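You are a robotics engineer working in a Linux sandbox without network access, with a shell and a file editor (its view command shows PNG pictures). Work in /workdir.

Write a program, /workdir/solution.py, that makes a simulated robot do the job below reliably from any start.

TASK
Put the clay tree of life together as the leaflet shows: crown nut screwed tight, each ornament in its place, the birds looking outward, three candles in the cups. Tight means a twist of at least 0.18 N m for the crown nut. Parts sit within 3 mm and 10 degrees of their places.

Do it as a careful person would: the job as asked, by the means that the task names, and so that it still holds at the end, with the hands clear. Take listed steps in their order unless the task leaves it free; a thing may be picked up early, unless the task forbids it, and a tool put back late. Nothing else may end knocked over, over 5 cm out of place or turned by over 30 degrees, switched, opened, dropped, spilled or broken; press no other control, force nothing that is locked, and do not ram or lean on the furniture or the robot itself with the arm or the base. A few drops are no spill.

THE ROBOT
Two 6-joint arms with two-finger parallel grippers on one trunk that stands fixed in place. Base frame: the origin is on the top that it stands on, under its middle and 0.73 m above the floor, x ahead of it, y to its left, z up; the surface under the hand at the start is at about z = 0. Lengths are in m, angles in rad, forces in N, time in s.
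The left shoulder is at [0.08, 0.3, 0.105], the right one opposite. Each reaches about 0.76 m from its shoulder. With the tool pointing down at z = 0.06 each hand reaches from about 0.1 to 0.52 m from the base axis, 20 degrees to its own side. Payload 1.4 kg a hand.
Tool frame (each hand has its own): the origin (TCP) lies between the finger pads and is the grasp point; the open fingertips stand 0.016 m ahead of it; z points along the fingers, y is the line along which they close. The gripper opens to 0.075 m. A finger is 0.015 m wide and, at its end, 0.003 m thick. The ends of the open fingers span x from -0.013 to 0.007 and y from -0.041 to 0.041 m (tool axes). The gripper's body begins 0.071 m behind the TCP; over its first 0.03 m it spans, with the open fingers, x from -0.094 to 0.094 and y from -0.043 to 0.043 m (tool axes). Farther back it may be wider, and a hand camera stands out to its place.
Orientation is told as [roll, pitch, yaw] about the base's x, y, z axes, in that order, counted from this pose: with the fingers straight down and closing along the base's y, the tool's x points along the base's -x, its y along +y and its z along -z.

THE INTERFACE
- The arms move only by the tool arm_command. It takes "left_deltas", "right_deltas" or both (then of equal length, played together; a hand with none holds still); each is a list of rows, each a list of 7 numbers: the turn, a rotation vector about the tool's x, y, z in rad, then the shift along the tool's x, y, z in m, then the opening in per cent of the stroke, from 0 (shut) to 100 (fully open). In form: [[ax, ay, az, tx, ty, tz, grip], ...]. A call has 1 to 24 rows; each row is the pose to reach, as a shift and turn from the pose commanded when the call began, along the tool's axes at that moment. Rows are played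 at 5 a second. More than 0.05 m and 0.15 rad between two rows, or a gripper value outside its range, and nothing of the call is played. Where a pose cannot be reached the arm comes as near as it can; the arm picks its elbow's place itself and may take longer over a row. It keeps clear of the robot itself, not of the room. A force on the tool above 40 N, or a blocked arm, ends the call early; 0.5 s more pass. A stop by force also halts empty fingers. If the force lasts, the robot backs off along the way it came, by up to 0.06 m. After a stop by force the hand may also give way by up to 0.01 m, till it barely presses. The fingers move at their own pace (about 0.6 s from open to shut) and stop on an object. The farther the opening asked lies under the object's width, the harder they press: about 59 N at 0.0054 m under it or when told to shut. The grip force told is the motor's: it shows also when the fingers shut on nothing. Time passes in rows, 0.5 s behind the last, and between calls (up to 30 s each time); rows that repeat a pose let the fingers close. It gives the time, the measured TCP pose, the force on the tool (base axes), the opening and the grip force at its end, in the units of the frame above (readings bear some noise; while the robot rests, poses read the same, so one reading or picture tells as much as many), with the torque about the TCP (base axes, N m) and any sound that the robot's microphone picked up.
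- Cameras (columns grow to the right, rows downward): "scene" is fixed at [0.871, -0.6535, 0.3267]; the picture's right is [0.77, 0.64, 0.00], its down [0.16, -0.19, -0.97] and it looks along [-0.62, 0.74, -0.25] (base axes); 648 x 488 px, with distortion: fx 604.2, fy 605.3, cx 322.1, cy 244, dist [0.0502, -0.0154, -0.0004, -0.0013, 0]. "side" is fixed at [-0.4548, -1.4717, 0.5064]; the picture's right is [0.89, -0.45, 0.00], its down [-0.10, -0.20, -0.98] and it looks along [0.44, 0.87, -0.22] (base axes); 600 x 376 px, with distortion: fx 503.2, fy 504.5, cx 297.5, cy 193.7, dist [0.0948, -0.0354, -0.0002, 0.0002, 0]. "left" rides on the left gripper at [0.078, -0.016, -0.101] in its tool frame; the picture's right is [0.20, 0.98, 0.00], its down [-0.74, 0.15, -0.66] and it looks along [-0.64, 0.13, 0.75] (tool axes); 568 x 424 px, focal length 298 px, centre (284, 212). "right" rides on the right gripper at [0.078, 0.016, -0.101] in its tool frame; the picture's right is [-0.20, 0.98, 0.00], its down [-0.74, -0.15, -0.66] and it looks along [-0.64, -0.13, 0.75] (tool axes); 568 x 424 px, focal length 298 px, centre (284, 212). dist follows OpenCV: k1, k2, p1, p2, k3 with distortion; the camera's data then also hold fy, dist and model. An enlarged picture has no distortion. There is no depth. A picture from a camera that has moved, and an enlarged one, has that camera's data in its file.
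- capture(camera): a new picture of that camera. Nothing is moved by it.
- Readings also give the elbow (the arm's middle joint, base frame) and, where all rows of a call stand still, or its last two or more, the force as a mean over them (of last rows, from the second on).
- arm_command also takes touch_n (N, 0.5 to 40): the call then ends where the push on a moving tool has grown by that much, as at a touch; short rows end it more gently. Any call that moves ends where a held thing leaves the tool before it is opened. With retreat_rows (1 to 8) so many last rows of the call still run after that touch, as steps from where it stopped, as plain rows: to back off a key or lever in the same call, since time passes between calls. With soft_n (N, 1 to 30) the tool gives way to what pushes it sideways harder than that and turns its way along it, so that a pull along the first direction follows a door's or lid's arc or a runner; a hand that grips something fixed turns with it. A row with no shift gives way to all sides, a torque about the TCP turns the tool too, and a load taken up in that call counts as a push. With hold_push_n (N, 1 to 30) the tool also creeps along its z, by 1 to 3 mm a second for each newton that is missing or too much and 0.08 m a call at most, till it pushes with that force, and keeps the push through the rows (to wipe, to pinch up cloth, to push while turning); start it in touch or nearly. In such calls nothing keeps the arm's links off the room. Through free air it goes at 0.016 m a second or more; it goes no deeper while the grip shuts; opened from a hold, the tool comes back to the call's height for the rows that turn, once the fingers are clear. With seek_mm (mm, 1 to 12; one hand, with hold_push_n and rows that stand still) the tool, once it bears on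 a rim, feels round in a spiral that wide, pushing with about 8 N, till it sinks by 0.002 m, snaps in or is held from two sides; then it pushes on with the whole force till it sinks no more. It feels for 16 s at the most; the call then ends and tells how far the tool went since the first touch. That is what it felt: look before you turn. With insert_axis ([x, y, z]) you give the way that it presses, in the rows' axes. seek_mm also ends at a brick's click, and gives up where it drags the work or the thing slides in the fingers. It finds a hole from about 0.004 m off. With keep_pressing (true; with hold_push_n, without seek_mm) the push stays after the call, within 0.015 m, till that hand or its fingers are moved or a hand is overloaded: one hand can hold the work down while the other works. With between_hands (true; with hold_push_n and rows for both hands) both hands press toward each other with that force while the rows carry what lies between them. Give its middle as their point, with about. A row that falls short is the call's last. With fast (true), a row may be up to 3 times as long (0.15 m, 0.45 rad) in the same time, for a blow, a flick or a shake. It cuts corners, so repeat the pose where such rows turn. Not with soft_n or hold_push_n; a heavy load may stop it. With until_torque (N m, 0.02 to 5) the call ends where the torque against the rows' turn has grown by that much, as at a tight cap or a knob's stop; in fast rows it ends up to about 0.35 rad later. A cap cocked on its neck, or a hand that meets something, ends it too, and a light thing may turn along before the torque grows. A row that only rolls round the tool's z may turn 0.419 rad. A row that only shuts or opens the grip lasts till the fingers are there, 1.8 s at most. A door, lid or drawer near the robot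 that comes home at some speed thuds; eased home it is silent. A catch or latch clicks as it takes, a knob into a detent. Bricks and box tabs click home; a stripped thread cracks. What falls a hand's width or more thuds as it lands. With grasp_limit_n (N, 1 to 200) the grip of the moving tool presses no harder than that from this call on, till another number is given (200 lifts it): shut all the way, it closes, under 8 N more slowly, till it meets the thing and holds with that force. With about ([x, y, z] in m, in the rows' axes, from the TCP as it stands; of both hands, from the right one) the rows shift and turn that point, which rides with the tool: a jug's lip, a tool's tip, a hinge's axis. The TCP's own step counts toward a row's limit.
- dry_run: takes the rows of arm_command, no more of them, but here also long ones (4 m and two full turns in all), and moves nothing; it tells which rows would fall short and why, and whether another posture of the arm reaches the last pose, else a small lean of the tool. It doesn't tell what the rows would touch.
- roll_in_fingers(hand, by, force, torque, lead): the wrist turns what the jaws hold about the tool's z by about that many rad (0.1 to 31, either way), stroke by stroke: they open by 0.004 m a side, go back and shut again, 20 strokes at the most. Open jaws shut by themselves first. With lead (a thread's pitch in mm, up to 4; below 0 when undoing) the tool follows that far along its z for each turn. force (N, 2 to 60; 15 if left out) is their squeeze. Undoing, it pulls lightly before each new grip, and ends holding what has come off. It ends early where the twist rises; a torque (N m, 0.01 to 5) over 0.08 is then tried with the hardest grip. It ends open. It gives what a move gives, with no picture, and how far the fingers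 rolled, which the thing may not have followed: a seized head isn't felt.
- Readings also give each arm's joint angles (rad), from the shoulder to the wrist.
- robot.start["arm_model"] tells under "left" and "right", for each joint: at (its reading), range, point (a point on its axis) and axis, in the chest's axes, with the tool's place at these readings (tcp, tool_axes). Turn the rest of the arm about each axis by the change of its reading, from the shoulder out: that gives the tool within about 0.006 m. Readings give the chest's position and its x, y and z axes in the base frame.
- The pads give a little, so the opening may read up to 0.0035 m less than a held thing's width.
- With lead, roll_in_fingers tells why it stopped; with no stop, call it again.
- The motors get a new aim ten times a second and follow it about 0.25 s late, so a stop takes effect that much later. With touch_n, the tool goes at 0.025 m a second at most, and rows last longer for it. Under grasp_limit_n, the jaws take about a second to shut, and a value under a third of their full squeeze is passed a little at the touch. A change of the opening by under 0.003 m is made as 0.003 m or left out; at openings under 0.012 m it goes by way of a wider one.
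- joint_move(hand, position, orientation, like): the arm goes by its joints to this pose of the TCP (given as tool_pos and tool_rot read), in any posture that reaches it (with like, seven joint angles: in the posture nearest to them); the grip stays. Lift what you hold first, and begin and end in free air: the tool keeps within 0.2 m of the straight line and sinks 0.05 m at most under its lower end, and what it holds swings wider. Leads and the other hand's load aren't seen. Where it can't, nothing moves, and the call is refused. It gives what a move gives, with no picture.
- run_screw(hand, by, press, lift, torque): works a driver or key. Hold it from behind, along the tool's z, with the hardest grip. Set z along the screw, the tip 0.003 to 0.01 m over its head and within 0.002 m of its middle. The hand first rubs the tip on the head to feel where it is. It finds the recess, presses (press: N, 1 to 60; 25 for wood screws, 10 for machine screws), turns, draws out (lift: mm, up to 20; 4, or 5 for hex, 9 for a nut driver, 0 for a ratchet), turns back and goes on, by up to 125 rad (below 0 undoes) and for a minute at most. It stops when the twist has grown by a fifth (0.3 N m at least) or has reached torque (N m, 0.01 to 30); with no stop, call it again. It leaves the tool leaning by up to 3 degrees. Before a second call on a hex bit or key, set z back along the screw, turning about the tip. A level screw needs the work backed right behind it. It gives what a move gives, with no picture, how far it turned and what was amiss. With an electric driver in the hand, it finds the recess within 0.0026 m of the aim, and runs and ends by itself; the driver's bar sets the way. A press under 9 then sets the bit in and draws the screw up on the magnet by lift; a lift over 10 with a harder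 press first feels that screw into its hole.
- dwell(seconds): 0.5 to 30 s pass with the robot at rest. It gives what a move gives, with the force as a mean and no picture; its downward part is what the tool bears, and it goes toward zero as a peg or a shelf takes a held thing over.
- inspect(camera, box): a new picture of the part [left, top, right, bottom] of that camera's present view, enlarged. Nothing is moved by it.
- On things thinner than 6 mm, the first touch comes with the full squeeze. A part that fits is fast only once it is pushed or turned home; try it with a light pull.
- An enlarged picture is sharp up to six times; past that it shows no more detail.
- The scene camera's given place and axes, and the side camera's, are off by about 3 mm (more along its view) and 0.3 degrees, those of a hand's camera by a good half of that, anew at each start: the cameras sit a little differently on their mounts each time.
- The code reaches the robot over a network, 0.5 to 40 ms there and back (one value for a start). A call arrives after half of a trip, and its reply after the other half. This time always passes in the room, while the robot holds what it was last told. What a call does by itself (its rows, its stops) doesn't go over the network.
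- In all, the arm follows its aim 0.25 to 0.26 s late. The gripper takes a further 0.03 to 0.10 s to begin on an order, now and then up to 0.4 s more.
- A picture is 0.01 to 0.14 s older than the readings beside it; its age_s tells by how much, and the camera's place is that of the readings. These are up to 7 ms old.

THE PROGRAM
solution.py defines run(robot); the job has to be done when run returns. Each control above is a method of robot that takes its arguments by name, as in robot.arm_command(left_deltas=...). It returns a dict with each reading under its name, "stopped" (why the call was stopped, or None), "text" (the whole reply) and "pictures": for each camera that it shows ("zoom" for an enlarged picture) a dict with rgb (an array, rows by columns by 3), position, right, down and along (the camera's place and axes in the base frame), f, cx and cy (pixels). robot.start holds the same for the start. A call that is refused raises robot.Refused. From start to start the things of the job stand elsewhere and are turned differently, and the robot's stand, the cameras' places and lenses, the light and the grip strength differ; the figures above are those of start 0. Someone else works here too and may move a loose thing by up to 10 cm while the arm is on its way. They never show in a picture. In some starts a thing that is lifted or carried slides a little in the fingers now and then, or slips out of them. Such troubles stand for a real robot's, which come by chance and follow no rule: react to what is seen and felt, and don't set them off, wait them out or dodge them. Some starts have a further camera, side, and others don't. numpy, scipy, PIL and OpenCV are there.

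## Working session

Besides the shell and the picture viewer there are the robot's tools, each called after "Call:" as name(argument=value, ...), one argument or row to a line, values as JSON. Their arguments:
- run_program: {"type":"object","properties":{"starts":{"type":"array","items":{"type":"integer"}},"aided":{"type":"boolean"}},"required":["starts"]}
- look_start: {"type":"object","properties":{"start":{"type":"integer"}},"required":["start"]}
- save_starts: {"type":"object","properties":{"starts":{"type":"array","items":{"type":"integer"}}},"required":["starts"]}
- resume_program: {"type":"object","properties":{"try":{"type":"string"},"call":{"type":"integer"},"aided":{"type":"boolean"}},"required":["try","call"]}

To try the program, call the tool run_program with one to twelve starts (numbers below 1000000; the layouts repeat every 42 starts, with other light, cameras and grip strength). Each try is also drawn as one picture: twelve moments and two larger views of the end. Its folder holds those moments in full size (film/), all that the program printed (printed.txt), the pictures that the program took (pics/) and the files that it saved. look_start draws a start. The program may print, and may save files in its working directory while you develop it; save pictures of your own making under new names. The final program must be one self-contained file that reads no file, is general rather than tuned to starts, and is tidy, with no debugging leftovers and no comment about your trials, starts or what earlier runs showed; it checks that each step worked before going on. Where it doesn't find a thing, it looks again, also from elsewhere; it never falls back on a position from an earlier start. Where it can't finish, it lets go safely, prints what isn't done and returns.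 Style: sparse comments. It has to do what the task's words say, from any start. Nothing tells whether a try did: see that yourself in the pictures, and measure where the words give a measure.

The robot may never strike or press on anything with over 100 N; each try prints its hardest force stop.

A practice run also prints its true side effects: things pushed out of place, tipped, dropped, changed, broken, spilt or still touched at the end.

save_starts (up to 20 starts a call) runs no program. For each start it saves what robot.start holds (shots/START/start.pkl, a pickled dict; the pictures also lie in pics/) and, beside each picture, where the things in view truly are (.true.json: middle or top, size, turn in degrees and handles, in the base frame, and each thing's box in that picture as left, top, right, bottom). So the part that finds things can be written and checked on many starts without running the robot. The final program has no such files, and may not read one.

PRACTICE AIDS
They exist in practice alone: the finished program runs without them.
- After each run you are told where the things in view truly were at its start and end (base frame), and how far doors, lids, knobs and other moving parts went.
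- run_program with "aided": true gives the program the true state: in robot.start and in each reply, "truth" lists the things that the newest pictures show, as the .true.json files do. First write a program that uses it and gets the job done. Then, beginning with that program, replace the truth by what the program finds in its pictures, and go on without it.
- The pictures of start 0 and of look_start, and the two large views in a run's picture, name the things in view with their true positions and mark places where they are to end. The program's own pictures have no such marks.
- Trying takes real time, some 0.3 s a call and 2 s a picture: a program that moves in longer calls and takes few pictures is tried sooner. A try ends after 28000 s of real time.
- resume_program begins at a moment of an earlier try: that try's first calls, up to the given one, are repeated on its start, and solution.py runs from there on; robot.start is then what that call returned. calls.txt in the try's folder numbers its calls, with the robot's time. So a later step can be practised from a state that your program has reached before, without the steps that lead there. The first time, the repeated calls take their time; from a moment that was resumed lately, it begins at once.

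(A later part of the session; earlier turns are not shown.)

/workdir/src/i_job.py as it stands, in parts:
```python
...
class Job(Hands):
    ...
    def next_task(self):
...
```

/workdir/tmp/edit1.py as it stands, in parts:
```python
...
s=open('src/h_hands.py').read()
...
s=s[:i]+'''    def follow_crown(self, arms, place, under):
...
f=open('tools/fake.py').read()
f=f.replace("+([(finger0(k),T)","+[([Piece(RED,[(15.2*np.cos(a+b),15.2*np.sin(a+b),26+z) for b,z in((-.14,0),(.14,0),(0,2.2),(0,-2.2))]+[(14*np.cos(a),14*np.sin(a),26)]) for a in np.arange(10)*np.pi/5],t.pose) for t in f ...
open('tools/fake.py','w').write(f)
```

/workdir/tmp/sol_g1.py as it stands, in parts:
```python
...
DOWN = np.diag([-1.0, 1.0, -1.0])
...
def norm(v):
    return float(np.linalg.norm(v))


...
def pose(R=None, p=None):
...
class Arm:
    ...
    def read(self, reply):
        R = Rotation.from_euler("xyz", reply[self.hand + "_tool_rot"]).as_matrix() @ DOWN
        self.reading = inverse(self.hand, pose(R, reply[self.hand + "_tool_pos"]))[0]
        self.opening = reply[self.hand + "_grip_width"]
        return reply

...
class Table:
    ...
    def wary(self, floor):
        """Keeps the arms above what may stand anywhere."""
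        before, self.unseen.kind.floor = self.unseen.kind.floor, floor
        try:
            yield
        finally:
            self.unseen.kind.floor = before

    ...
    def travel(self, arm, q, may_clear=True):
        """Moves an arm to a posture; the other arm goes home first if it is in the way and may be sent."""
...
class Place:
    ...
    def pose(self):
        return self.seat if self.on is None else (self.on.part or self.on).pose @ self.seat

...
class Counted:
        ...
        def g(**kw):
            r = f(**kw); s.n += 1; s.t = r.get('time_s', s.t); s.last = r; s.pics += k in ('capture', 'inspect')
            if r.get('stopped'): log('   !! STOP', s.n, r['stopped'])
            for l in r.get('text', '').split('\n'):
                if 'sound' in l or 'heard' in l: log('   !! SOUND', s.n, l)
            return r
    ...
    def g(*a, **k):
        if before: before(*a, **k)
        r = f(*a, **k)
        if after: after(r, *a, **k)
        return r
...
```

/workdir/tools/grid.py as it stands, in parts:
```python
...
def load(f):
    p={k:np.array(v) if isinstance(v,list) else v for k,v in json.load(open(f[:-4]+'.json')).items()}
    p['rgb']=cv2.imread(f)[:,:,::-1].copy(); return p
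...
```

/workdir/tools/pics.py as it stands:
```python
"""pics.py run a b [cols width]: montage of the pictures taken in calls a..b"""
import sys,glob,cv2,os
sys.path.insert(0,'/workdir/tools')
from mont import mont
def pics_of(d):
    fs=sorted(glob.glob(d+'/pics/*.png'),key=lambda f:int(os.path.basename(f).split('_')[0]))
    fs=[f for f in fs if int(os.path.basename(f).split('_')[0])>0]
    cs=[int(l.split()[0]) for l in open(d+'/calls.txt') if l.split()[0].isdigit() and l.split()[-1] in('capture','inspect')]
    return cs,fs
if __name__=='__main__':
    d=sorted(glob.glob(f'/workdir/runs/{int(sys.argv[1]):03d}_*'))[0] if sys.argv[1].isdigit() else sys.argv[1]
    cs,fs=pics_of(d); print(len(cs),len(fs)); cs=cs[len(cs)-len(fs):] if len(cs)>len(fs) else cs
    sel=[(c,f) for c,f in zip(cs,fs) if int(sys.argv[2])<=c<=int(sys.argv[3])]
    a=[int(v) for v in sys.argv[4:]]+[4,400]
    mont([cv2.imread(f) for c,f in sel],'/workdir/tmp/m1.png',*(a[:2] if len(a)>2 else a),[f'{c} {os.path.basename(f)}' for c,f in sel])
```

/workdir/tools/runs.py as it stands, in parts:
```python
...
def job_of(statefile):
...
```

Call:
run_program(
  starts=[100,116,82,88,93,73,68,60,52],
)

```text
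start 100: the program ran to its end; ended at 1754 s after 1116 calls; force stops 0; side effects: none; picture: runs/031_start100/film.png
truly, at the start (base frame, m): tree foot middle [0.151, -0.065, 0.075], turned 92.0 degrees; long bough middle [0.419, 0.273, 0.031], turned -90.0 degrees; trunk bead middle [0.413, -0.253, 0.018], turned -161.0 degrees; short bough middle [0.292, -0.414, 0.021], turned 165.0 degrees; clay cactus middle [0.353, 0.312, 0.026], turned -144.0 degrees; clay pomegranate middle [0.331, 0.119, 0.02], turned 96.0 degrees; clay flower middle [0.191, 0.083, 0.016], turned 170.0 degrees; clay bird middle [0.335, 0.065, 0.015], turned 44.0 degrees; clay bird middle [0.19, 0.487, 0.007], turned -34.0 degrees; clay flower middle [0.329, 0.481, 0.016], turned 17.0 degrees; clay cactus middle [0.358, 0.368, 0.026], turned -16.0 degrees; clay pomegranate middle [0.481, 0.315, 0.02], turned -75.0 degrees; purple candle middle [0.409, -0.109, 0.034], turned -76.0 degrees; purple candle middle [0.429, 0.051, 0.034], turned -43.0 degrees; purple candle middle [0.345, -0.071, 0.034], turned -85.0 degrees; crown nut middle [0.473, -0.31, 0.017], turned -67.0 degrees
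truly, at the end (base frame, m): tree foot middle [0.253, 0.007, 0.075], turned 73.0 degrees; long bough middle [0.253, 0.007, 0.081], turned -107.0 degrees; trunk bead middle [0.253, 0.006, 0.094], turned -150.0 degrees; short bough middle [0.253, 0.006, 0.133], turned -108.0 degrees; clay cactus middle [0.303, 0.029, 0.047], turned -107.0 degrees; clay pomegranate middle [0.224, 0.053, 0.041], turned -17.0 degrees; clay flower middle [0.227, -0.078, 0.085], turned -90.0 degrees; clay bird middle [0.268, 0.052, 0.163], turned 72.0 degrees; clay bird middle [0.239, -0.039, 0.163], turned -108.0 degrees; clay flower middle [0.28, 0.094, 0.085], turned -140.0 degrees; clay cactus middle [0.282, -0.04, 0.047], turned -77.0 degrees; clay pomegranate middle [0.203, -0.015, 0.041], turned 147.0 degrees; purple candle middle [0.254, 0.006, 0.19], turned -39.0 degrees; purple candle middle [0.293, 0.137, 0.122], turned -5.0 degrees; purple candle middle [0.214, -0.122, 0.122], turned -89.0 degrees; crown nut middle [0.253, 0.007, 0.155], turned -65.0 degrees
pink flower: the pink flower is not where it was
pink flower: the arm was stopped
pink flower: the arm was stopped
pink flower: the orange flower has moved
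orange flower: the orange flower is not where it was
The tree of life is put together.
[call 1116 t 1754 real 2710] pics 457

start 116: the program ran to its end; ended at 382 s after 222 calls; force stops 0; side effects: none; picture: runs/031_start116/film.png
truly, at the start (base frame, m): tree foot middle [0.276, -0.126, 0.075], turned -87.0 degrees; long bough middle [0.464, 0.226, 0.031], turned 90.0 degrees; trunk bead middle [0.376, 0.061, 0.018], turned 159.0 degrees; short bough middle [0.394, -0.41, 0.021], turned -166.0 degrees; clay cactus middle [0.134, -0.029, 0.026], turned 94.0 degrees; clay pomegranate middle [0.154, 0.28, 0.02], turned 170.0 degrees; clay flower middle [0.056, 0.169, 0.016], turned -84.0 degrees; clay bird middle [0.409, -0.072, 0.007], turned -168.0 degrees; clay bird middle [0.414, -0.008, 0.015], turned 7.0 degrees; clay flower middle [0.13, 0.131, 0.016], turned 26.0 degrees; clay cactus middle [0.131, 0.037, 0.026], turned -126.0 degrees; clay pomegranate middle [0.384, 0.244, 0.02], turned 7.0 degrees; purple candle middle [0.159, -0.179, 0.034], turned 83.0 degrees; purple candle middle [0.139, -0.373, 0.034], turned -41.0 degrees; purple candle middle [0.392, -0.299, 0.034], turned 27.0 degrees; crown nut middle [0.278, -0.249, 0.017], turned -83.0 degrees
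truly, at the end (base frame, m): tree foot middle [0.277, -0.095, 0.075], turned -59.0 degrees; long bough middle [0.464, 0.226, 0.031], turned 90.0 degrees; trunk bead middle [0.376, 0.061, 0.018], turned 159.0 degrees; short bough middle [0.394, -0.41, 0.021], turned -166.0 degrees; clay cactus middle [0.134, -0.029, 0.026], turned 94.0 degrees; clay pomegranate middle [0.154, 0.28, 0.02], turned 170.0 degrees; clay flower middle [0.056, 0.169, 0.016], turned -84.0 degrees; clay bird middle [0.409, -0.072, 0.007], turned -168.0 degrees; clay bird middle [0.414, -0.008, 0.015], turned 7.0 degrees; clay flower middle [0.13, 0.131, 0.016], turned 26.0 degrees; clay cactus middle [0.131, 0.037, 0.026], turned -126.0 degrees; clay pomegranate middle [0.384, 0.244, 0.02], turned 7.0 degrees; purple candle middle [0.159, -0.179, 0.034], turned 83.0 degrees; purple candle middle [0.139, -0.373, 0.034], turned -41.0 degrees; purple candle middle [0.392, -0.299, 0.034], turned 27.0 degrees; crown nut middle [0.278, -0.249, 0.017], turned -83.0 degrees
front left pomegranate: row 23 steps farther than a row can; nothing moved
front left pomegranate: row 23 steps farther than a row can; nothing moved
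front left pomegranate: row 23 steps farther than a row can; nothing moved
front left pomegranate: row 23 steps farther than a row can; nothing moved
front left pomegranate: row 23 steps farther than a row can; nothing moved
front left pomegranate: row 23 steps farther than a row can; nothing moved
front left pomegranate: row 23 steps farther than a row can; nothing moved
front left pomegranate: row 23 steps farther than a row can; nothing moved
front left pomegranate: row 23 steps farther than a row can; nothing moved
front left pomegranate: row 23 steps farther than a row can; nothing moved
front left pomegranate: row 23 steps farther than a row can; nothing moved
front left pomegranate: row 23 steps farther than a row can; nothing moved
front left pomegranate: row 23 steps farther than a row can; nothing moved
Not done: front left pomegranate, front right pomegranate, back left cactus, back right cactus, long bough, pink flower, orange flower, bead, short bough, crown nut, teal bird, yellow bird, top candle, left candle, right candle, tightening the crown nut
[call 208 t 382 real 463] pics 105

start 82: the program ran to its end; ended at 1184 s after 877 calls; force stops 0; side effects: none; picture: runs/031_start82/film.png
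truly, at the start (base frame, m): tree foot middle [0.33, -0.08, 0.075], turned -90.0 degrees; long bough middle [0.465, 0.227, 0.031], turned -98.0 degrees; trunk bead middle [0.163, -0.123, 0.018], turned -176.0 degrees; short bough middle [0.517, -0.451, 0.021], turned 170.0 degrees; clay cactus middle [0.223, 0.312, 0.026], turned -77.0 degrees; clay pomegranate middle [0.354, 0.353, 0.02], turned 132.0 degrees; clay flower middle [0.391, 0.177, 0.016], turned 158.0 degrees; clay bird middle [0.118, 0.145, 0.015], turned 18.0 degrees; clay bird middle [0.474, 0.062, 0.007], turned -63.0 degrees; clay flower middle [0.319, -0.194, 0.016], turned -178.0 degrees; clay cactus middle [0.132, 0.038, 0.026], turned 44.0 degrees; clay pomegranate middle [0.409, -0.241, 0.02], turned -48.0 degrees; purple candle middle [0.465, -0.034, 0.034], turned 119.0 degrees; purple candle middle [0.489, -0.212, 0.034], turned -100.0 degrees; purple candle middle [0.467, -0.115, 0.034], turned 162.0 degrees; crown nut middle [0.188, -0.022, 0.017], turned 102.0 degrees
truly, at the end (base frame, m): tree foot middle [0.34, -0.041, 0.075], turned -97.0 degrees; long bough middle [0.34, -0.04, 0.081], turned -97.0 degrees; trunk bead middle [0.341, -0.04, 0.094], turned -169.0 degrees; short bough middle [0.34, -0.04, 0.133], turned -99.0 degrees; clay cactus middle [0.377, -0.082, 0.047], turned -81.0 degrees; clay pomegranate middle [0.295, -0.071, 0.041], turned -5.0 degrees; clay flower middle [0.329, -0.129, 0.085], turned 82.0 degrees; clay bird middle [0.347, 0.007, 0.163], turned 81.0 degrees; clay bird middle [0.333, -0.088, 0.163], turned -100.0 degrees; clay flower middle [0.351, 0.049, 0.085], turned -148.0 degrees; clay cactus middle [0.385, -0.011, 0.047], turned -52.0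 degrees; clay pomegranate middle [0.304, 0.0, 0.041], turned 46.0 degrees; purple candle middle [0.34, -0.041, 0.19], turned 95.0 degrees; purple candle middle [0.324, -0.174, 0.122], turned -102.0 degrees; purple candle middle [0.357, 0.094, 0.122], turned 112.0 degrees; crown nut middle [0.34, -0.041, 0.155], turned 20.0 degrees
The tree of life is put together.
[call 877 t 1184 real 2016] pics 368

start 88: the program ran to its end; ended at 1519 s after 1075 calls; force stops 0; side effects: none; picture: runs/031_start88/film.png
truly, at the start (base frame, m): tree foot middle [0.28, -0.037, 0.075], turned -89.0 degrees; long bough middle [0.403, 0.177, 0.031], turned 87.0 degrees; trunk bead middle [0.161, -0.145, 0.018], turned -11.0 degrees; short bough middle [0.386, -0.234, 0.021], turned 33.0 degrees; clay cactus middle [0.242, 0.378, 0.026], turned 15.0 degrees; clay pomegranate middle [0.341, 0.16, 0.02], turned 72.0 degrees; clay flower middle [0.149, -0.003, 0.016], turned -118.0 degrees; clay bird middle [0.172, 0.404, 0.015], turned -162.0 degrees; clay bird middle [0.515, 0.243, 0.007], turned 38.0 degrees; clay flower middle [0.133, 0.22, 0.016], turned 132.0 degrees; clay cactus middle [0.1, 0.12, 0.026], turned -93.0 degrees; clay pomegranate middle [0.401, -0.143, 0.02], turned -82.0 degrees; purple candle middle [0.42, -0.043, 0.034], turned -156.0 degrees; purple candle middle [0.114, -0.154, 0.034], turned 114.0 degrees; purple candle middle [0.218, -0.431, 0.034], turned 125.0 degrees; crown nut middle [0.398, -0.32, 0.017], turned -162.0 degrees
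truly, at the end (base frame, m): tree foot middle [0.271, 0.008, 0.075], turned -124.0 degrees; long bough middle [0.271, 0.008, 0.081], turned 56.0 degrees; trunk bead middle [0.271, 0.008, 0.094], turned 2.0 degrees; short bough middle [0.271, 0.008, 0.133], turned 55.0 degrees; clay cactus middle [0.285, -0.045, 0.047], turned -79.0 degrees; clay pomegranate middle [0.217, 0.001, 0.041], turned 56.0 degrees; clay flower middle [0.221, -0.066, 0.085], turned -140.0 degrees; clay bird middle [0.299, 0.048, 0.163], turned 55.0 degrees; clay bird middle [0.243, -0.032, 0.163], turned -125.0 degrees; clay flower middle [0.322, 0.083, 0.085], turned 175.0 degrees; clay cactus middle [0.325, 0.015, 0.047], turned -79.0 degrees; clay pomegranate middle [0.257, 0.061, 0.041], turned -128.0 degrees; purple candle middle [0.271, 0.008, 0.19], turned -161.0 degrees; purple candle middle [0.347, 0.12, 0.122], turned -174.0 degrees; purple candle middle [0.195, -0.103, 0.122], turned -104.0 degrees; crown nut middle [0.271, 0.008, 0.155], turned -147.0 degrees
bead: the bead left the fingers
The tree of life is put together.
[call 1075 t 1519 real 2297] pics 436

start 93: the program ran to its end; ended at 1275 s after 911 calls; force stops 0; side effects: none; picture: runs/031_start93/film.png
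truly, at the start (base frame, m): tree foot middle [0.295, 0.053, 0.075], turned 17.0 degrees; long bough middle [0.418, 0.31, 0.031], turned -89.0 degrees; trunk bead middle [0.132, 0.145, 0.018], turned -18.0 degrees; short bough middle [0.486, -0.272, 0.021], turned -138.0 degrees; clay cactus middle [0.181, 0.323, 0.026], turned 153.0 degrees; clay pomegranate middle [0.161, 0.478, 0.02], turned -165.0 degrees; clay flower middle [0.342, 0.255, 0.016], turned -111.0 degrees; clay bird middle [0.222, 0.484, 0.007], turned -26.0 degrees; clay bird middle [0.389, 0.45, 0.015], turned 56.0 degrees; clay flower middle [0.474, 0.304, 0.016], turned -122.0 degrees; clay cactus middle [0.144, 0.264, 0.026], turned 86.0 degrees; clay pomegranate middle [0.166, -0.105, 0.02], turned 165.0 degrees; purple candle middle [0.444, -0.101, 0.034], turned -162.0 degrees; purple candle middle [0.318, -0.078, 0.034], turned -108.0 degrees; purple candle middle [0.156, -0.232, 0.034], turned -28.0 degrees; crown nut middle [0.423, 0.006, 0.017], turned 99.0 degrees
truly, at the end (base frame, m): tree foot middle [0.275, 0.029, 0.075], turned 57.0 degrees; long bough middle [0.275, 0.028, 0.081], turned 56.0 degrees; trunk bead middle [0.274, 0.028, 0.094], turned -68.0 degrees; short bough middle [0.275, 0.028, 0.133], turned -125.0 degrees; clay cactus middle [0.329, 0.037, 0.047], turned 58.0 degrees; clay pomegranate middle [0.221, 0.021, 0.041], turned 54.0 degrees; clay flower middle [0.225, -0.046, 0.085], turned 10.0 degrees; clay bird middle [0.302, 0.068, 0.163], turned 57.0 degrees; clay bird middle [0.247, -0.011, 0.163], turned -125.0 degrees; clay flower middle [0.325, 0.103, 0.085], turned 160.0 degrees; clay cactus middle [0.29, -0.024, 0.047], turned -94.0 degrees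; clay pomegranate middle [0.26, 0.081, 0.041], turned 173.0 degrees; purple candle middle [0.35, 0.141, 0.122], turned -129.0 degrees; purple candle middle [0.275, 0.028, 0.19], turned -99.0 degrees; purple candle middle [0.199, -0.083, 0.122], turned -73.0 degrees; crown nut middle [0.275, 0.029, 0.155], turned 43.0 degrees
The tree of life is put together.
[call 911 t 1275 real 2017] pics 371

start 73: the program ran to its end; ended at 1266 s after 937 calls; force stops 0; side effects: none; picture: runs/031_start73/film.png
truly, at the start (base frame, m): tree foot middle [0.332, -0.125, 0.075], turned -25.0 degrees; long bough middle [0.481, 0.168, 0.031], turned -88.0 degrees; trunk bead middle [0.484, -0.429, 0.018], turned -1.0 degrees; short bough middle [0.459, -0.329, 0.021], turned 33.0 degrees; clay cactus middle [0.131, -0.1, 0.026], turned -53.0 degrees; clay pomegranate middle [0.199, -0.063, 0.02], turned 105.0 degrees; clay flower middle [0.421, 0.23, 0.016], turned -59.0 degrees; clay bird middle [0.445, 0.326, 0.007], turned 67.0 degrees; clay bird middle [0.33, 0.028, 0.015], turned -175.0 degrees; clay flower middle [0.134, 0.057, 0.016], turned -144.0 degrees; clay cactus middle [0.427, 0.289, 0.026], turned -104.0 degrees; clay pomegranate middle [0.152, 0.281, 0.012], turned -115.0 degrees; purple candle middle [0.166, -0.515, 0.034], turned 88.0 degrees; purple candle middle [0.392, -0.47, 0.034], turned 78.0 degrees; purple candle middle [0.236, -0.326, 0.034], turned -126.0 degrees; crown nut middle [0.497, -0.113, 0.017], turned 42.0 degrees
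truly, at the end (base frame, m): tree foot middle [0.375, -0.053, 0.075], turned 46.0 degrees; long bough middle [0.375, -0.052, 0.081], turned -136.0 degrees; trunk bead middle [0.375, -0.052, 0.094], turned 52.0 degrees; short bough middle [0.375, -0.052, 0.133], turned 46.0 degrees; clay cactus middle [0.43, -0.054, 0.047], turned -133.0 degrees; clay pomegranate middle [0.37, 0.001, 0.041], turned 133.0 degrees; clay flower middle [0.311, -0.115, 0.085], turned -118.0 degrees; clay bird middle [0.409, -0.018, 0.163], turned 47.0 degrees; clay bird middle [0.341, -0.087, 0.163], turned -134.0 degrees; clay flower middle [0.439, 0.011, 0.085], turned 135.0 degrees; clay cactus middle [0.381, -0.107, 0.047], turned 6.0 degrees; clay pomegranate middle [0.32, -0.051, 0.041], turned 162.0 degrees; purple candle middle [0.472, 0.042, 0.122], turned -176.0 degrees; purple candle middle [0.278, -0.147, 0.122], turned 146.0 degrees; purple candle middle [0.375, -0.053, 0.19], turned -136.0 degrees; crown nut middle [0.375, -0.053, 0.155], turned -27.0 degrees
The tree of life is put together.
[call 937 t 1266 real 2123] pics 385

start 68: the program ran to its end; ended at 1435 s after 1002 calls; force stops 0; side effects: none; picture: runs/031_start68/film.png
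truly, at the start (base frame, m): tree foot middle [0.332, 0.04, 0.075], turned 10.0 degrees; long bough middle [0.454, 0.351, 0.031], turned -96.0 degrees; trunk bead middle [0.457, -0.19, 0.018], turned 9.0 degrees; short bough middle [0.47, -0.264, 0.021], turned 172.0 degrees; clay cactus middle [0.449, 0.125, 0.026], turned 2.0 degrees; clay pomegranate middle [0.178, 0.286, 0.02], turned 168.0 degrees; clay flower middle [0.13, 0.075, 0.016], turned 94.0 degrees; clay bird middle [0.325, -0.108, 0.007], turned 112.0 degrees; clay bird middle [0.378, 0.271, 0.015], turned -35.0 degrees; clay flower middle [0.156, 0.159, 0.016], turned 81.0 degrees; clay cactus middle [0.145, 0.205, 0.026], turned 0.0 degrees; clay pomegranate middle [0.381, 0.355, 0.02], turned -1.0 degrees; purple candle middle [0.19, -0.153, 0.034], turned -160.0 degrees; purple candle middle [0.187, 0.002, 0.034], turned 86.0 degrees; purple candle middle [0.195, -0.112, 0.034], turned -79.0 degrees; crown nut middle [0.476, -0.029, 0.017], turned 13.0 degrees
truly, at the end (base frame, m): tree foot middle [0.299, 0.002, 0.075], turned -112.0 degrees; long bough middle [0.299, 0.003, 0.081], turned 68.0 degrees; trunk bead middle [0.299, 0.002, 0.094], turned 31.0 degrees; short bough middle [0.299, 0.003, 0.133], turned -112.0 degrees; clay cactus middle [0.351, 0.021, 0.047], turned 97.0 degrees; clay pomegranate middle [0.274, 0.051, 0.041], turned -79.0 degrees; clay flower middle [0.267, -0.081, 0.085], turned 54.0 degrees; clay bird middle [0.317, 0.047, 0.163], turned 68.0 degrees; clay bird middle [0.281, -0.043, 0.163], turned -112.0 degrees; clay flower middle [0.332, 0.086, 0.085], turned 84.0 degrees; clay cactus middle [0.324, -0.046, 0.047], turned 68.0 degrees; clay pomegranate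 middle [0.247, -0.017, 0.041], turned -145.0 degrees; purple candle middle [0.25, -0.123, 0.122], turned -142.0 degrees; purple candle middle [0.349, 0.128, 0.122], turned 157.0 degrees; purple candle middle [0.299, 0.002, 0.19], turned -65.0 degrees; crown nut middle [0.299, 0.002, 0.155], turned -26.0 degrees
The tree of life is put together.
[call 1002 t 1435 real 2202] pics 415

start 60: the program ran to its end; ended at 1590 s after 1115 calls; force stops 0; side effects: none; picture: runs/031_start60/film.png
truly, at the start (base frame, m): tree foot middle [0.273, -0.025, 0.075], turned -86.0 degrees; long bough middle [0.408, 0.357, 0.031], turned -82.0 degrees; trunk bead middle [0.348, -0.199, 0.018], turned -180.0 degrees; short bough middle [0.138, -0.038, 0.021], turned 86.0 degrees; clay cactus middle [0.116, 0.081, 0.026], turned 87.0 degrees; clay pomegranate middle [0.313, 0.433, 0.02], turned -111.0 degrees; clay flower middle [0.283, 0.343, 0.016], turned 7.0 degrees; clay bird middle [0.477, 0.069, 0.013], turned 159.0 degrees; clay bird middle [0.347, 0.149, 0.007], turned -51.0 degrees; clay flower middle [0.22, 0.395, 0.016], turned -101.0 degrees; clay cactus middle [0.118, 0.149, 0.026], turned -34.0 degrees; clay pomegranate middle [0.395, -0.016, 0.02], turned -79.0 degrees; purple candle middle [0.172, -0.382, 0.034], turned 151.0 degrees; purple candle middle [0.434, -0.185, 0.034], turned -49.0 degrees; purple candle middle [0.127, -0.133, 0.034], turned -135.0 degrees; crown nut middle [0.417, -0.254, 0.017], turned 30.0 degrees
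truly, at the end (base frame, m): tree foot middle [0.271, -0.007, 0.075], turned -122.0 degrees; long bough middle [0.27, -0.007, 0.081], turned 59.0 degrees; trunk bead middle [0.27, -0.007, 0.094], turned 157.0 degrees; short bough middle [0.271, -0.007, 0.133], turned 58.0 degrees; clay cactus middle [0.325, 0.002, 0.047], turned -16.0 degrees; clay pomegranate middle [0.217, -0.016, 0.041], turned 57.0 degrees; clay flower middle [0.224, -0.084, 0.085], turned -30.0 degrees; clay bird middle [0.296, 0.035, 0.163], turned 56.0 degrees; clay bird middle [0.245, -0.047, 0.163], turned -122.0 degrees; clay flower middle [0.317, 0.07, 0.085], turned 73.0 degrees; clay cactus middle [0.286, -0.059, 0.047], turned -47.0 degrees; clay pomegranate middle [0.255, 0.045, 0.041], turned -52.0 degrees; purple candle middle [0.2, -0.122, 0.122], turned -91.0 degrees; purple candle middle [0.271, -0.007, 0.19], turned -23.0 degrees; purple candle middle [0.34, 0.109, 0.122], turned -104.0 degrees; crown nut middle [0.271, -0.007, 0.155], turned 17.0 degrees
yellow bird: the yellow bird is not where it was
yellow bird: the fingers did not close as they should
yellow bird: the yellow bird is not where it was
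The tree of life is put together.
[call 1115 t 1590 real 2419] pics 459

start 52: the program ran to its end; ended at 1481 s after 1010 calls; force stops 0; side effects: none; picture: runs/031_start52/film.png
truly, at the start (base frame, m): tree foot middle [0.384, -0.007, 0.075], turned 17.0 degrees; long bough middle [0.554, 0.286, 0.031], turned 179.0 degrees; trunk bead middle [0.171, -0.046, 0.018], turned -5.0 degrees; short bough middle [0.498, -0.307, 0.021], turned -98.0 degrees; clay cactus middle [0.534, 0.351, 0.026], turned -120.0 degrees; clay pomegranate middle [0.234, 0.043, 0.02], turned -26.0 degrees; clay flower middle [0.243, 0.095, 0.016], turned 178.0 degrees; clay bird middle [0.485, 0.198, 0.007], turned -90.0 degrees; clay bird middle [0.226, 0.251, 0.014], turned 144.0 degrees; clay flower middle [0.465, 0.356, 0.016], turned 162.0 degrees; clay cactus middle [0.198, 0.091, 0.026], turned 95.0 degrees; clay pomegranate middle [0.436, 0.208, 0.02], turned -94.0 degrees; purple candle middle [0.218, -0.395, 0.034], turned 52.0 degrees; purple candle middle [0.219, -0.002, 0.034], turned -73.0 degrees; purple candle middle [0.477, -0.21, 0.034], turned -69.0 degrees; crown nut middle [0.112, -0.153, 0.017], turned 69.0 degrees
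truly, at the end (base frame, m): tree foot middle [0.337, -0.008, 0.075], turned 55.0 degrees; long bough middle [0.337, -0.007, 0.081], turned 57.0 degrees; trunk bead middle [0.335, -0.008, 0.094], turned -21.0 degrees; short bough middle [0.336, -0.008, 0.133], turned -126.0 degrees; clay cactus middle [0.35, -0.06, 0.047], turned 159.0 degrees; clay pomegranate middle [0.323, 0.045, 0.041], turned 13.0 degrees; clay flower middle [0.288, -0.083, 0.085], turned 119.0 degrees; clay bird middle [0.364, 0.031, 0.163], turned 54.0 degrees; clay bird middle [0.307, -0.047, 0.163], turned -126.0 degrees; clay flower middle [0.386, 0.068, 0.085], turned 41.0 degrees; clay cactus middle [0.391, -0.001, 0.047], turned 70.0 degrees; clay pomegranate middle [0.282, -0.013, 0.041], turned 148.0 degrees; purple candle middle [0.41, 0.105, 0.122], turned 140.0 degrees; purple candle middle [0.336, -0.008, 0.19], turned -94.0 degrees; purple candle middle [0.262, -0.12, 0.122], turned -29.0 degrees; crown nut middle [0.337, -0.008, 0.155], turned 59.0 degrees
yellow bird: the yellow bird cannot be reached
yellow bird: the yellow bird cannot be reached
yellow bird: the yellow bird cannot be reached
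yellow bird: the yellow bird cannot be reached
The tree of life is put together.
[call 1010 t 1481 real 2277] pics 411
```

```bash
cd /workdir && tail -25 runs/031_start116/log.txt | cut -c1-200; echo; tail -22 runs/031_start116/calls.txt | cut -c1-220; ls runs/031_start116 | grep state
```

```text
    pinch 9.0 -> 9.9 50.6
    bear 25.0 off [-6.1 -5.  -3.1] tilt 1.3 F [-0.9, 0.9, -7.7] w 9.9
       fit_load foot 1 0.78 deg [ 0.1  0.2 -0.1] mm [ 0.2 -0.6  0.3] d63 c197
       fit_load foot 1 0.78 deg [-0.   0.1 -0.1] mm [ 0.1 -0.5  0.3] d64 c197
    set_down [call 197 t 367 real 446]
       fit_load foot 1 0.73 deg [ 0.2 -0.1  0.2] mm [ 0.4 -0.5 -0. ] d65 c199
       fit_load foot 1 0.74 deg [ 0.1 -0.2  0.1] mm [ 0.3 -0.4 -0. ] d66 c199
    bear 7.0 off [-1.3 -0.9 -0.3] tilt 0.3 F [-0.8, -1.9, -7.8] w 9.9
   !! STOP 202 stopped in row 5 (right hand): the force on the tool changed by as much as was asked; the commanded pose now lies on the row's line, as far along as the tool got
       locate foot 1 0.71 deg [0.1 0.  0.5] mm [-2.  -2.   0.4] d67 c205
STAND_FOOT foot [call 205 t 376 real 456]
FILL front left pomegranate [call 205 t 376 real 456]
  carry pomegranate [165.8 281.9  22. ] tilt 0 right cost 3.52 w 28.0 in part 40 on table 40 -> front left pomegranate [232.4 -87.8  21.6] [call 205 t 376 real 457]
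RECOVER front left pomegranate [call 207 t 378 real 459]
RECOVER front left pomegranate [call 207 t 378 real 459]
RECOVER front left pomegranate [call 207 t 378 real 459]
RECOVER front left pomegranate [call 207 t 378 real 459]
RECOVER front left pomegranate [call 207 t 378 real 459]
RECOVER front left pomegranate [call 207 t 378 real 460]
RECOVER front left pomegranate [call 207 t 378 real 460]
RECOVER front left pomegranate [call 207 t 378 real 460]
RECOVER front left pomegranate [call 207 t 378 real 460]
RECOVER front left pomegranate [call 207 t 378 real 460]
RECOVER front left pomegranate [call 207 t 378 real 460]
RECOVER front left pomegranate [call 207 t 378 real 460]

187 347.1 s capture
188 358.5 s arm_command
189 361.6 s arm_command
190 361.6 s inspect
191 362.9 s arm_command
192 363.0 s inspect
193 364.6 s arm_command
194 364.6 s inspect
195 365.6 s arm_command
196 367.0 s arm_command
197 367.0 s inspect
198 369.2 s arm_command
199 369.2 s inspect
200 370.9 s arm_command
201 371.9 s arm_command
202 373.6 s arm_command
203 374.5 s arm_command
204 376.0 s arm_command
205 376.1 s inspect
206 377.5 s arm_command
207 378.3 s arm_command
208 382.3 s arm_command
state_0002_begin_foot.pkl
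state_0187_fill_foot.pkl
state_0187_stand_foot_foot.pkl
state_0205_fill_front_left_pomegranate.pkl
state_0205_stand_foot_foot.pkl
state_0207_recover_front_left_pomegranate.pkl
state_0208_end.pkl
```

```bash
cd /workdir && for s in 100 52 60; do echo "== $s"; grep -n "carry\|!!\|searched" runs/031_start$s/log.txt | cut -c1-215 | grep -B1 -A1 "!!" | head -40; done
```

```text
== 100
90:  carry teal bird [320.8  73.3  15. ] tilt 65 left cost 13.13 w 14.0 in part 75 on table 10 -> free spot [253.8 429.9   4.9] [call 113 t 172 real 237]
102:    !! SLID 13.7
107:   searched: missing [] unsure [] [call 139 t 213 real 284]
--
174:  carry pomegranate [467.  319.2  22. ] tilt 0 left cost 2.75 w 28.0 in part 10 on table 10 -> front right pomegranate [198.3 -30.8  21.6] [call 208 t 313 real 389]
183:  !! TROUBLE NoWay no free way for the arm ['insert', 'post', '<genexpr>', 'visit', 'travel'] [call 223 t 340 real 417]
184:  !! TROUBLE NoWay no free way for the arm ['insert', 'post', '<genexpr>', 'visit', 'travel'] [call 223 t 340 real 421]
185:  !! TROUBLE NoWay no free way for the arm ['insert', 'post', '<genexpr>', 'visit', 'travel'] [call 223 t 340 real 425]
186:  !! TROUBLE NoWay no free way for the arm ['insert', 'post', '<genexpr>', 'visit', 'travel'] [call 223 t 340 real 431]
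187:  !! TROUBLE NoWay no free way for the arm ['insert', 'post', '<genexpr>', 'visit', 'travel'] [call 223 t 340 real 435]
188:  !! TROUBLE NoWay no free way for the arm ['insert', 'post', '<genexpr>', 'visit', 'travel'] [call 223 t 340 real 437]
209:  carry cactus [335.5 317.4  27.1] tilt 0 left cost 1.3 w 24.5 in part 0 on table 0 -> back left cactus [280.3  41.3  21.6] [call 236 t 366 real 466]
--
302:  carry pink flower [311.9 485.6  17.7] tilt 0 left cost 1.23 w 29.500000000000004 in part 20 on table 20 -> pink flower [238.8  95.4  69. ] [call 323 t 470 real 601]
304:  !! TROUBLE Trouble the pink flower is not where it was ['carry', 'take', '__enter__', 'hand_at', 'locate'] [call 326 t 479 real 608]
312:   searched: missing [] unsure [] [call 340 t 498 real 628]
--
331:  carry pink flower [307.8 426.8  17.7] tilt 180 left cost 11.38 w 28.0 in part 135 on table 45 -> free spot [375.5 375.7  28.3] [call 365 t 546 real 747]
334:   !! STOP 372 stopped in row 4 (left hand): the force on the tool changed by as much as was asked; the commanded pose now lies on the row's line, as far along as the tool got
335:  !! TROUBLE Trouble the arm was stopped ['carry', 'take', '__enter__', 'hand_at', 'follow_up'] [call 372 t 584 real 771]
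342:  carry yellow bird [175.1 488.9   7.2] tilt 90 left cost 9.22 w 28.0 in part 91 on table 15 -> free spot [ 123.2 -165.8    7.2] [call 383 t 597 real 802]
--
390:  carry pink flower [308.1 422.4  17.7] tilt 180 left cost 11.76 w 30.0 in part 135 on table 45 -> free spot [314.1 458.8  28.3] [call 448 t 760 real 1051]
393:   !! STOP 454 stopped in row 4 (left hand): the force on the tool changed by as much as was asked; the commanded pose now lies on the row's line, as far along as the tool got
394:  !! TROUBLE Trouble the arm was stopped ['carry', 'take', '__enter__', 'hand_at', 'follow_up'] [call 454 t 798 real 1078]
400:  carry orange flower [174.9  88.1  17.7] tilt 0 left cost 7.87 w 29.500000000000004 in part 50 on table 50 -> free spot [145.5 412.1   1.6] [call 463 t 809 real 1111]
402:  !! TROUBLE Trouble the orange flower has moved ['move_aside', 'carry', 'take', '__enter__', 'hand_at'] [call 465 t 836 real 1127]
409:  carry pink flower [307.8 422.2  17.7] tilt 180 left cost 13.32 w 30.0 in part 150 on table 30 -> free spot [269.3 455.6  28.3] [call 474 t 849 real 1194]
--
456:  carry orange flower [187.6  86.1  15.8] tilt 2 right cost 3.26 w 29.500000000000004 in part 10 on table 11 -> orange flower [239.4 -86.2  69. ] [call 523 t 936 real 1292]
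458:  !! TROUBLE Trouble the orange flower is not where it was ['carry', 'take', '__enter__', 'hand_at', 'locate'] [call 526 t 946 real 1299]
470:   searched: missing [] unsure [] [call 551 t 980 real 1336]
== 52
91:  carry foot [395.9  -9.9  74.5] tilt 0 right cost 0.85 w 5.6 in part 30 on table 30 -> foot [348. -12.  -0.] [call 109 t 165 real 225]
102:    !! SLID 34.9
122:  carry pomegranate [247.3  41.   22. ] tilt 0 right cost 1.25 w 28.0 in part 10 on table 10 -> front left pomegranate [312.9  23.5  21.6] [call 150 t 250 real 302]
--
732:  carry teal bird [ 163.3 -155.5    7.2] tilt 90 right cost 3.24 w 8.6 in part 76 on table 20 -> teal bird [378.8  28.5 138.7] [call 697 t 991 real 1678]
782:  !! TROUBLE NoWay the yellow bird cannot be reached ['_run_code', '<module>', 'run', 'work', 'fill'] [call 755 t 1075 real 1791]
790:   searched: missing [] unsure [] [call 768 t 1100 real 1817]
792:  !! TROUBLE NoWay the yellow bird cannot be reached ['_run_code', '<module>', 'run', 'work', 'fill'] [call 768 t 1100 real 1821]
800:   searched: missing [] unsure [] [call 781 t 1129 real 1853]
802:  !! TROUBLE NoWay the yellow bird cannot be reached ['_run_code', '<module>', 'run', 'work', 'fill'] [call 781 t 1129 real 1857]
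810:   searched: missing [] unsure [] [call 794 t 1158 real 1888]
812:  !! TROUBLE NoWay the yellow bird cannot be reached ['_run_code', '<module>', 'run', 'work', 'fill'] [call 794 t 1158 real 1893]
820:   searched: missing [] unsure [] [call 807 t 1186 real 1919]
== 60
89:  carry pomegranate [413.6 -20.8  22. ] tilt 0 right cost 1.05 w 28.0 in part 10 on table 10 -> front left pomegranate [247.7   6.1  21.6] [call 113 t 169 real 231]
98:  !! TROUBLE NoWay no free way for the arm ['insert', 'post', '<genexpr>', 'visit', 'travel'] [call 125 t 197 real 263]
164:  !! TROUBLE Trouble the front left pomegranate does not go in ['fill', 'carry', 'insert'] [call 176 t 244 real 341]
172:  !! TROUBLE NoWay no free way for the arm ['insert', 'post', '<genexpr>', 'visit', 'travel'] [call 188 t 269 real 376]
173:  !! TROUBLE NoWay no free way for the arm ['insert', 'post', '<genexpr>', 'visit', 'travel'] [call 188 t 269 real 378]
174:  !! TROUBLE NoWay no free way for the arm ['insert', 'post', '<genexpr>', 'visit', 'travel'] [call 188 t 269 real 381]
175:  !! TROUBLE NoWay no free way for the arm ['insert', 'post', '<genexpr>', 'visit', 'travel'] [call 188 t 269 real 388]
176:  !! TROUBLE NoWay no free way for the arm ['insert', 'post', '<genexpr>', 'visit', 'travel'] [call 188 t 269 real 392]
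177:  !! TROUBLE NoWay no free way for the arm ['insert', 'post', '<genexpr>', 'visit', 'travel'] [call 188 t 269 real 399]
198:  carry pomegranate [338.4 432.4  22. ] tilt 0 left cost 2.66 w 28.0 in part 10 on table 10 -> front right pomegranate [249.3 -64.2  21.6] [call 198 t 293 real 425]
207:  !! TROUBLE NoWay no free way for the arm ['insert', 'post', '<genexpr>', 'visit', 'travel'] [call 211 t 317 real 452]
208:  !! TROUBLE NoWay no free way for the arm ['insert', 'post', '<genexpr>', 'visit', 'travel'] [call 211 t 317 real 454]
209:  !! TROUBLE NoWay no free way for the arm ['insert', 'post', '<genexpr>', 'visit', 'travel'] [call 211 t 317 real 457]
210:  !! TROUBLE NoWay no free way for the arm ['insert', 'post', '<genexpr>', 'visit', 'travel'] [call 211 t 317 real 460]
233:  carry cactus [134.2  81.3  27.1] tilt 0 right cost 1.01 w 24.5 in part 10 on table 10 -> back left cactus [329.9  10.3  21.6] [call 226 t 340 real 491]
--
887:  carry yellow bird [369.7 143.3   7.2] tilt 90 left cost 10.41 w 26.000000000000004 in part 104 on table 15 -> free spot [107.1 111.3   7.2] [call 822 t 1161 real 1922]
889:  !! TROUBLE Trouble the yellow bird is not where it was ['carry', 'take', '__enter__', 'hand_at', 'locate'] [call 825 t 1173 real 1931]
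898:   searched: missing [] unsure [] [call 859 t 1221 real 1982]
900:  carry yellow bird [400.8  77.9   7.2] tilt 90 right cost 11.31 w 28.0 in part 84 on table 45 -> free spot [ 346.  -319.     7.2] [call 859 t 1221 real 1988]
904:   !! STOP 869 stopped in row 1 (right hand): the held thing left the tool; the commanded pose is now the measured one
905:  !! TROUBLE Trouble the fingers did not close as they should ['fill', 'carry', 'take', 'pinch', 'pinch'] [call 869 t 1244 real 2005]
913:  carry yellow bird [397.7  81.9   7.2] tilt 90 left cost 12.84 w 6.0 in part 105 on table 15 -> free spot [288.1 423.3   7.2] [call 881 t 1262 real 2028]
915:  !! TROUBLE Trouble the yellow bird is not where it was ['carry', 'take', '__enter__', 'hand_at', 'locate'] [call 884 t 1278 real 2040]
925:   searched: missing [] unsure [] [call 908 t 1309 real 2073]
```

```bash
cd /workdir && cat > tmp/t15.py <<'EOF'
exec(open('tools/dev.py').read()); exec(open('tools/runs.py').read())
job=job_of('runs/031_start116/state_0207_recover_front_left_pomegranate.pkl')
class Stop(Exception): pass
def cmd(**k):
    rows=np.array([v for n,v in k.items() if n.endswith('deltas')][0])
    R=Rotation.from_rotvec(rows[:,:3])
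    print('rotvec diff',np.linalg.norm(np.diff(rows[:,:3],axis=0),axis=1)[-8:].round(3)*1e3,'geodesic',(R[:-1].inv()*R[1:]).magnitude()[-8:]*1e3,'shift',np.linalg.norm(np.diff(rows[:,3:6],axis=0),axis=1)[-8:]*1e3, 'total',R[-1].magnitude())
    raise Stop
job.robot.arm_command=cmd
for arm in job.arms:
    print(arm.hand,arm.q)
    try:
        with job.wary(0.085): job.travel(arm,arm.home)
    except Stop: pass
EOF
python tmp/t15.py; grep -n "0\.15" tools/offline.py
```

```text
left [ 0.47 -0.12  1.39  1.11 -0.12 -0.19]
rotvec diff [45. 53. 27.  0.  0.] geodesic [45.41 53.28 26.87  0.    0.  ] shift [31.31 31.91 16.03  0.    0.  ] total 0.025066719016803185
right [ 0.74 -0.08  1.78  1.08 -0.07 -0.21]
rotvec diff [110. 111. 112. 114.  93.  47.   0.   0.] geodesic [110.36 111.18 112.34 113.84  92.41  46.69   0.     0.  ] shift [40.92 40.87 40.82 40.76 32.58 16.27  0.    0.  ] total 0.9515138854617103
```

```bash
cd /workdir && cat > tmp/t15.py <<'EOF'
exec(open('tools/dev.py').read()); exec(open('tools/runs.py').read())
import traceback
job=job_of('runs/031_start116/state_0205_fill_front_left_pomegranate.pkl')
class Stop(Exception): pass
def cmd(**k):
    name=[n for n in k if n.endswith('deltas')][0]; hand=name[:-7]; arm=job.arms[hand=='right']
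    rows=np.array(k[name]); R=Rotation.from_rotvec(rows[:,:3])
    d=np.linalg.norm(np.diff(rows[:,:3],axis=0),axis=1); g=(R[:-1].inv()*R[1:]).magnitude(); s=np.linalg.norm(np.diff(rows[:,3:6],axis=0),axis=1)
    print(hand,len(rows),'rotvec diff',d.max().round(3),d.argmax()+2,'geodesic',g.max().round(3),'shift',s.max().round(4),s.argmax()+2, 'total',R[-1].magnitude().round(2),[f.name for f in traceback.extract_stack()[1:-1]])
    T=arm.aim@pose(R[-1].as_matrix(),rows[-1,3:6])
    r=dict(job.robot.start); r[hand+'_tool_pos']=T[:3,3]; r[hand+'_tool_rot']=Rotation.from_matrix(T[:3,:3]@DOWN).as_euler('xyz'); r['stopped']=None
    return r
def stop(**k): raise Stop
job.robot.arm_command=cmd; job.robot.inspect=stop
for arm in job.arms: print(arm.hand,arm.q,arm.bias,arm.sense)
task,place=job.next_task()
try: task(place)
except Stop: pass
for arm in job.arms: print(arm.hand,arm.q)
EOF
python tmp/t15.py; grep -n "Refused" tools/offline.py
```

```text
left [ 0.43 -0.15  1.43  1.14 -0.08 -0.15] [ 0.11  0.18 -0.11 -0.08 -0.11 -0.18] [ 1.  1. -1. -1. -1. -1.]
right [ 0.74 -0.08  1.78  1.08 -0.07 -0.21] [-0.   -0.01 -0.   -0.02 -0.    0.  ] [ 1. -1. -1.  1. -1. -1.]Traceback (most recent call last):
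  File "/workdir/tmp/t15.py", line 17, in <module>
    try: task(place)
         ~~~~^^^^^^^
  File "/workdir/src/i_job.py", line 165, in fill
    return self.carry(leg)
           ~~~~~~~~~~^^^^^
  File "/workdir/src/i_job.py", line 111, in carry
    self.take(leg.arm, leg.thing, leg.grasp, leg.width)
    ~~~~~~~~~^^^^^^^^^^^^^^^^^^^^^^^^^^^^^^^^^^^^^^^^^^
  File "/workdir/src/h_hands.py", line 134, in take
    with self.hand_at(arm, thing, grasp, width) as goal:
         ~~~~~~~~~~~~^^^^^^^^^^^^^^^^^^^^^^^^^^
    return next(self.gen)
  File "/workdir/src/h_hands.py", line 102, in hand_at
    self.park(self.other(arm))
    ~~~~~~~~~^^^^^^^^^^^^^^^^^
  File "/workdir/src/g_eyes.py", line 99, in park
    self.travel(arm, arm.home, False)
    ~~~~~~~~~~~^^^^^^^^^^^^^^^^^^^^^^
  File "/workdir/src/g_eyes.py", line 89, in travel
    self.follow_up(arm, arm.follow(path, rest=2))
                        ~~~~~~~~~~^^^^^^^^^^^^^^
  File "/workdir/src/e_arm.py", line 153, in follow
    whole = self.send(aims + aims[-1:] * rest, **options)
  File "/workdir/src/e_arm.py", line 125, in send
    self.reply = self.read(self.robot.arm_command(**{self.hand + "_deltas": rows}, **options))
                           ~~~~~~~~~~~~~~~~~~~~~~^^^^^^^^^^^^^^^^^^^^^^^^^^^^^^^^^^^^^^^^^^^^
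  File "/workdir/tmp/t15.py", line 9, in cmd
    print(hand,len(rows),'rotvec diff',d.max().round(3),d.argmax()+2,'geodesic',g.max().round(3),'shift',s.max().round(4),s.argmax()+2, 'total',R[-1].magnitude().round(2),[f.name for f in traceback.extract_stack()[1:-1]])
                                                                                                                                                ^^^^^^^^^^^^^^^^^^^^^^^
AttributeError: 'float' object has no attribute 'round'
```

```bash
cd /workdir && grep -n "!!\|^[A-Z]\|learn_both\|find_foot\|search\|calib" runs/031_start116/log.txt | cut -c1-170 | head -70; python - <<'EOF'
import pickle,numpy as np
np.set_printoptions(precision=3,suppress=True,linewidth=170)
import glob
for f in sorted(glob.glob('/workdir/runs/031_start116/state_*')):
    st=pickle.load(open(f,'rb')); print(f[-40:],st['arms'][0]['bias'],st['arms'][0]['aim'][:3,3])
EOF
awk '{print $4}' runs/031_start116/calls.txt | sort | uniq -c
```

```text
1:BEGIN foot [call 2 t 0 real 4]
8:    find_foot [call 17 t 26 real 32]
12:    learn_both [call 22 t 30 real 39]
14:      calib right 1 worst 0.1 [ 284.7 -129.4    0. ]
16:      calib right 2 worst 0.5 [ 285.8 -131.5   -0. ]
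18:      calib right 3 worst 0.9 [ 285.6 -130.1   -0. ]
20:      calib right 4 worst 1.2 [ 285.7 -129.1   -0. ]
22:      calib right 5 worst 1.3 [ 285.7 -129.2   -0. ]
24:      calib right 6 worst 2.4 [ 285.5 -129.1   -0. ]
26:      calib left 1 worst 0.2 [ 285.5 -129.1   -0. ]
28:      calib left 2 worst 0.6 [ 285.5 -129.1   -0. ]
30:      calib left 3 worst 0.7 [ 285.5 -129.1    0. ]
32:      calib left 4 worst 0.7 [ 285.5 -129.1    0. ]
34:      calib left 5 worst 1.2 [ 285.5 -129.1    0. ]
36:      calib left 6 worst 2.6 [ 285.5 -129.1    0. ]
38:      calib right 7 worst 2.1 [ 285.5 -129.1    0. ]
42:    search [call 55 t 106 real 110]
88:  !! TROUBLE NoWay no free way for the arm ['search', 'next_view', 'visit', 'travel', 'travel'] [call 129 t 208 real 269]
89:  !! TROUBLE NoWay no free way for the arm ['search', 'next_view', 'visit', 'travel', 'travel'] [call 129 t 208 real 279]
90:  !! TROUBLE NoWay no free way for the arm ['search', 'next_view', 'visit', 'travel', 'travel'] [call 129 t 208 real 299]
91:   searched: missing [] unsure ['candle'] [call 187 t 347 real 410]
95:STAND_FOOT foot [call 187 t 347 real 424]
97:FILL foot [call 187 t 347 real 429]
110:   !! STOP 202 stopped in row 5 (right hand): the force on the tool changed by as much as was asked; the commanded pose now lies on the row's line, as far along as th
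112:STAND_FOOT foot [call 205 t 376 real 456]
113:FILL front left pomegranate [call 205 t 376 real 456]
115:RECOVER front left pomegranate [call 207 t 378 real 459]
116:RECOVER front left pomegranate [call 207 t 378 real 459]
117:RECOVER front left pomegranate [call 207 t 378 real 459]
118:RECOVER front left pomegranate [call 207 t 378 real 459]
119:RECOVER front left pomegranate [call 207 t 378 real 459]
120:RECOVER front left pomegranate [call 207 t 378 real 460]
121:RECOVER front left pomegranate [call 207 t 378 real 460]
122:RECOVER front left pomegranate [call 207 t 378 real 460]
123:RECOVER front left pomegranate [call 207 t 378 real 460]
124:RECOVER front left pomegranate [call 207 t 378 real 460]
125:RECOVER front left pomegranate [call 207 t 378 real 460]
126:RECOVER front left pomegranate [call 207 t 378 real 460]
s/031_start116/state_0002_begin_foot.pkl [0. 0. 0. 0. 0. 0.] [0.399 0.297 0.134]
ns/031_start116/state_0187_fill_foot.pkl [ 0.08   0.142 -0.071 -0.048 -0.074 -0.147] [ 0.261 -0.082  0.217]
_start116/state_0187_stand_foot_foot.pkl [ 0.08   0.142 -0.071 -0.048 -0.074 -0.147] [ 0.261 -0.082  0.217]
ate_0205_fill_front_left_pomegranate.pkl [ 0.115  0.177 -0.106 -0.083 -0.109 -0.182] [0.344 0.423 0.281]
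_start116/state_0205_stand_foot_foot.pkl [ 0.115  0.177 -0.106 -0.083 -0.109 -0.182] [0.344 0.423 0.281]
_0207_recover_front_left_pomegranate.pkl [ 0.15   0.212 -0.141 -0.118 -0.144 -0.217] [0.356 0.437 0.287]
dir/runs/031_start116/state_0208_end.pkl [ 0.15   0.212 -0.141 -0.118 -0.144 -0.217] [0.356 0.437 0.287]
    101 arm_command
     51 capture
     54 inspect
      2 joint_move
```

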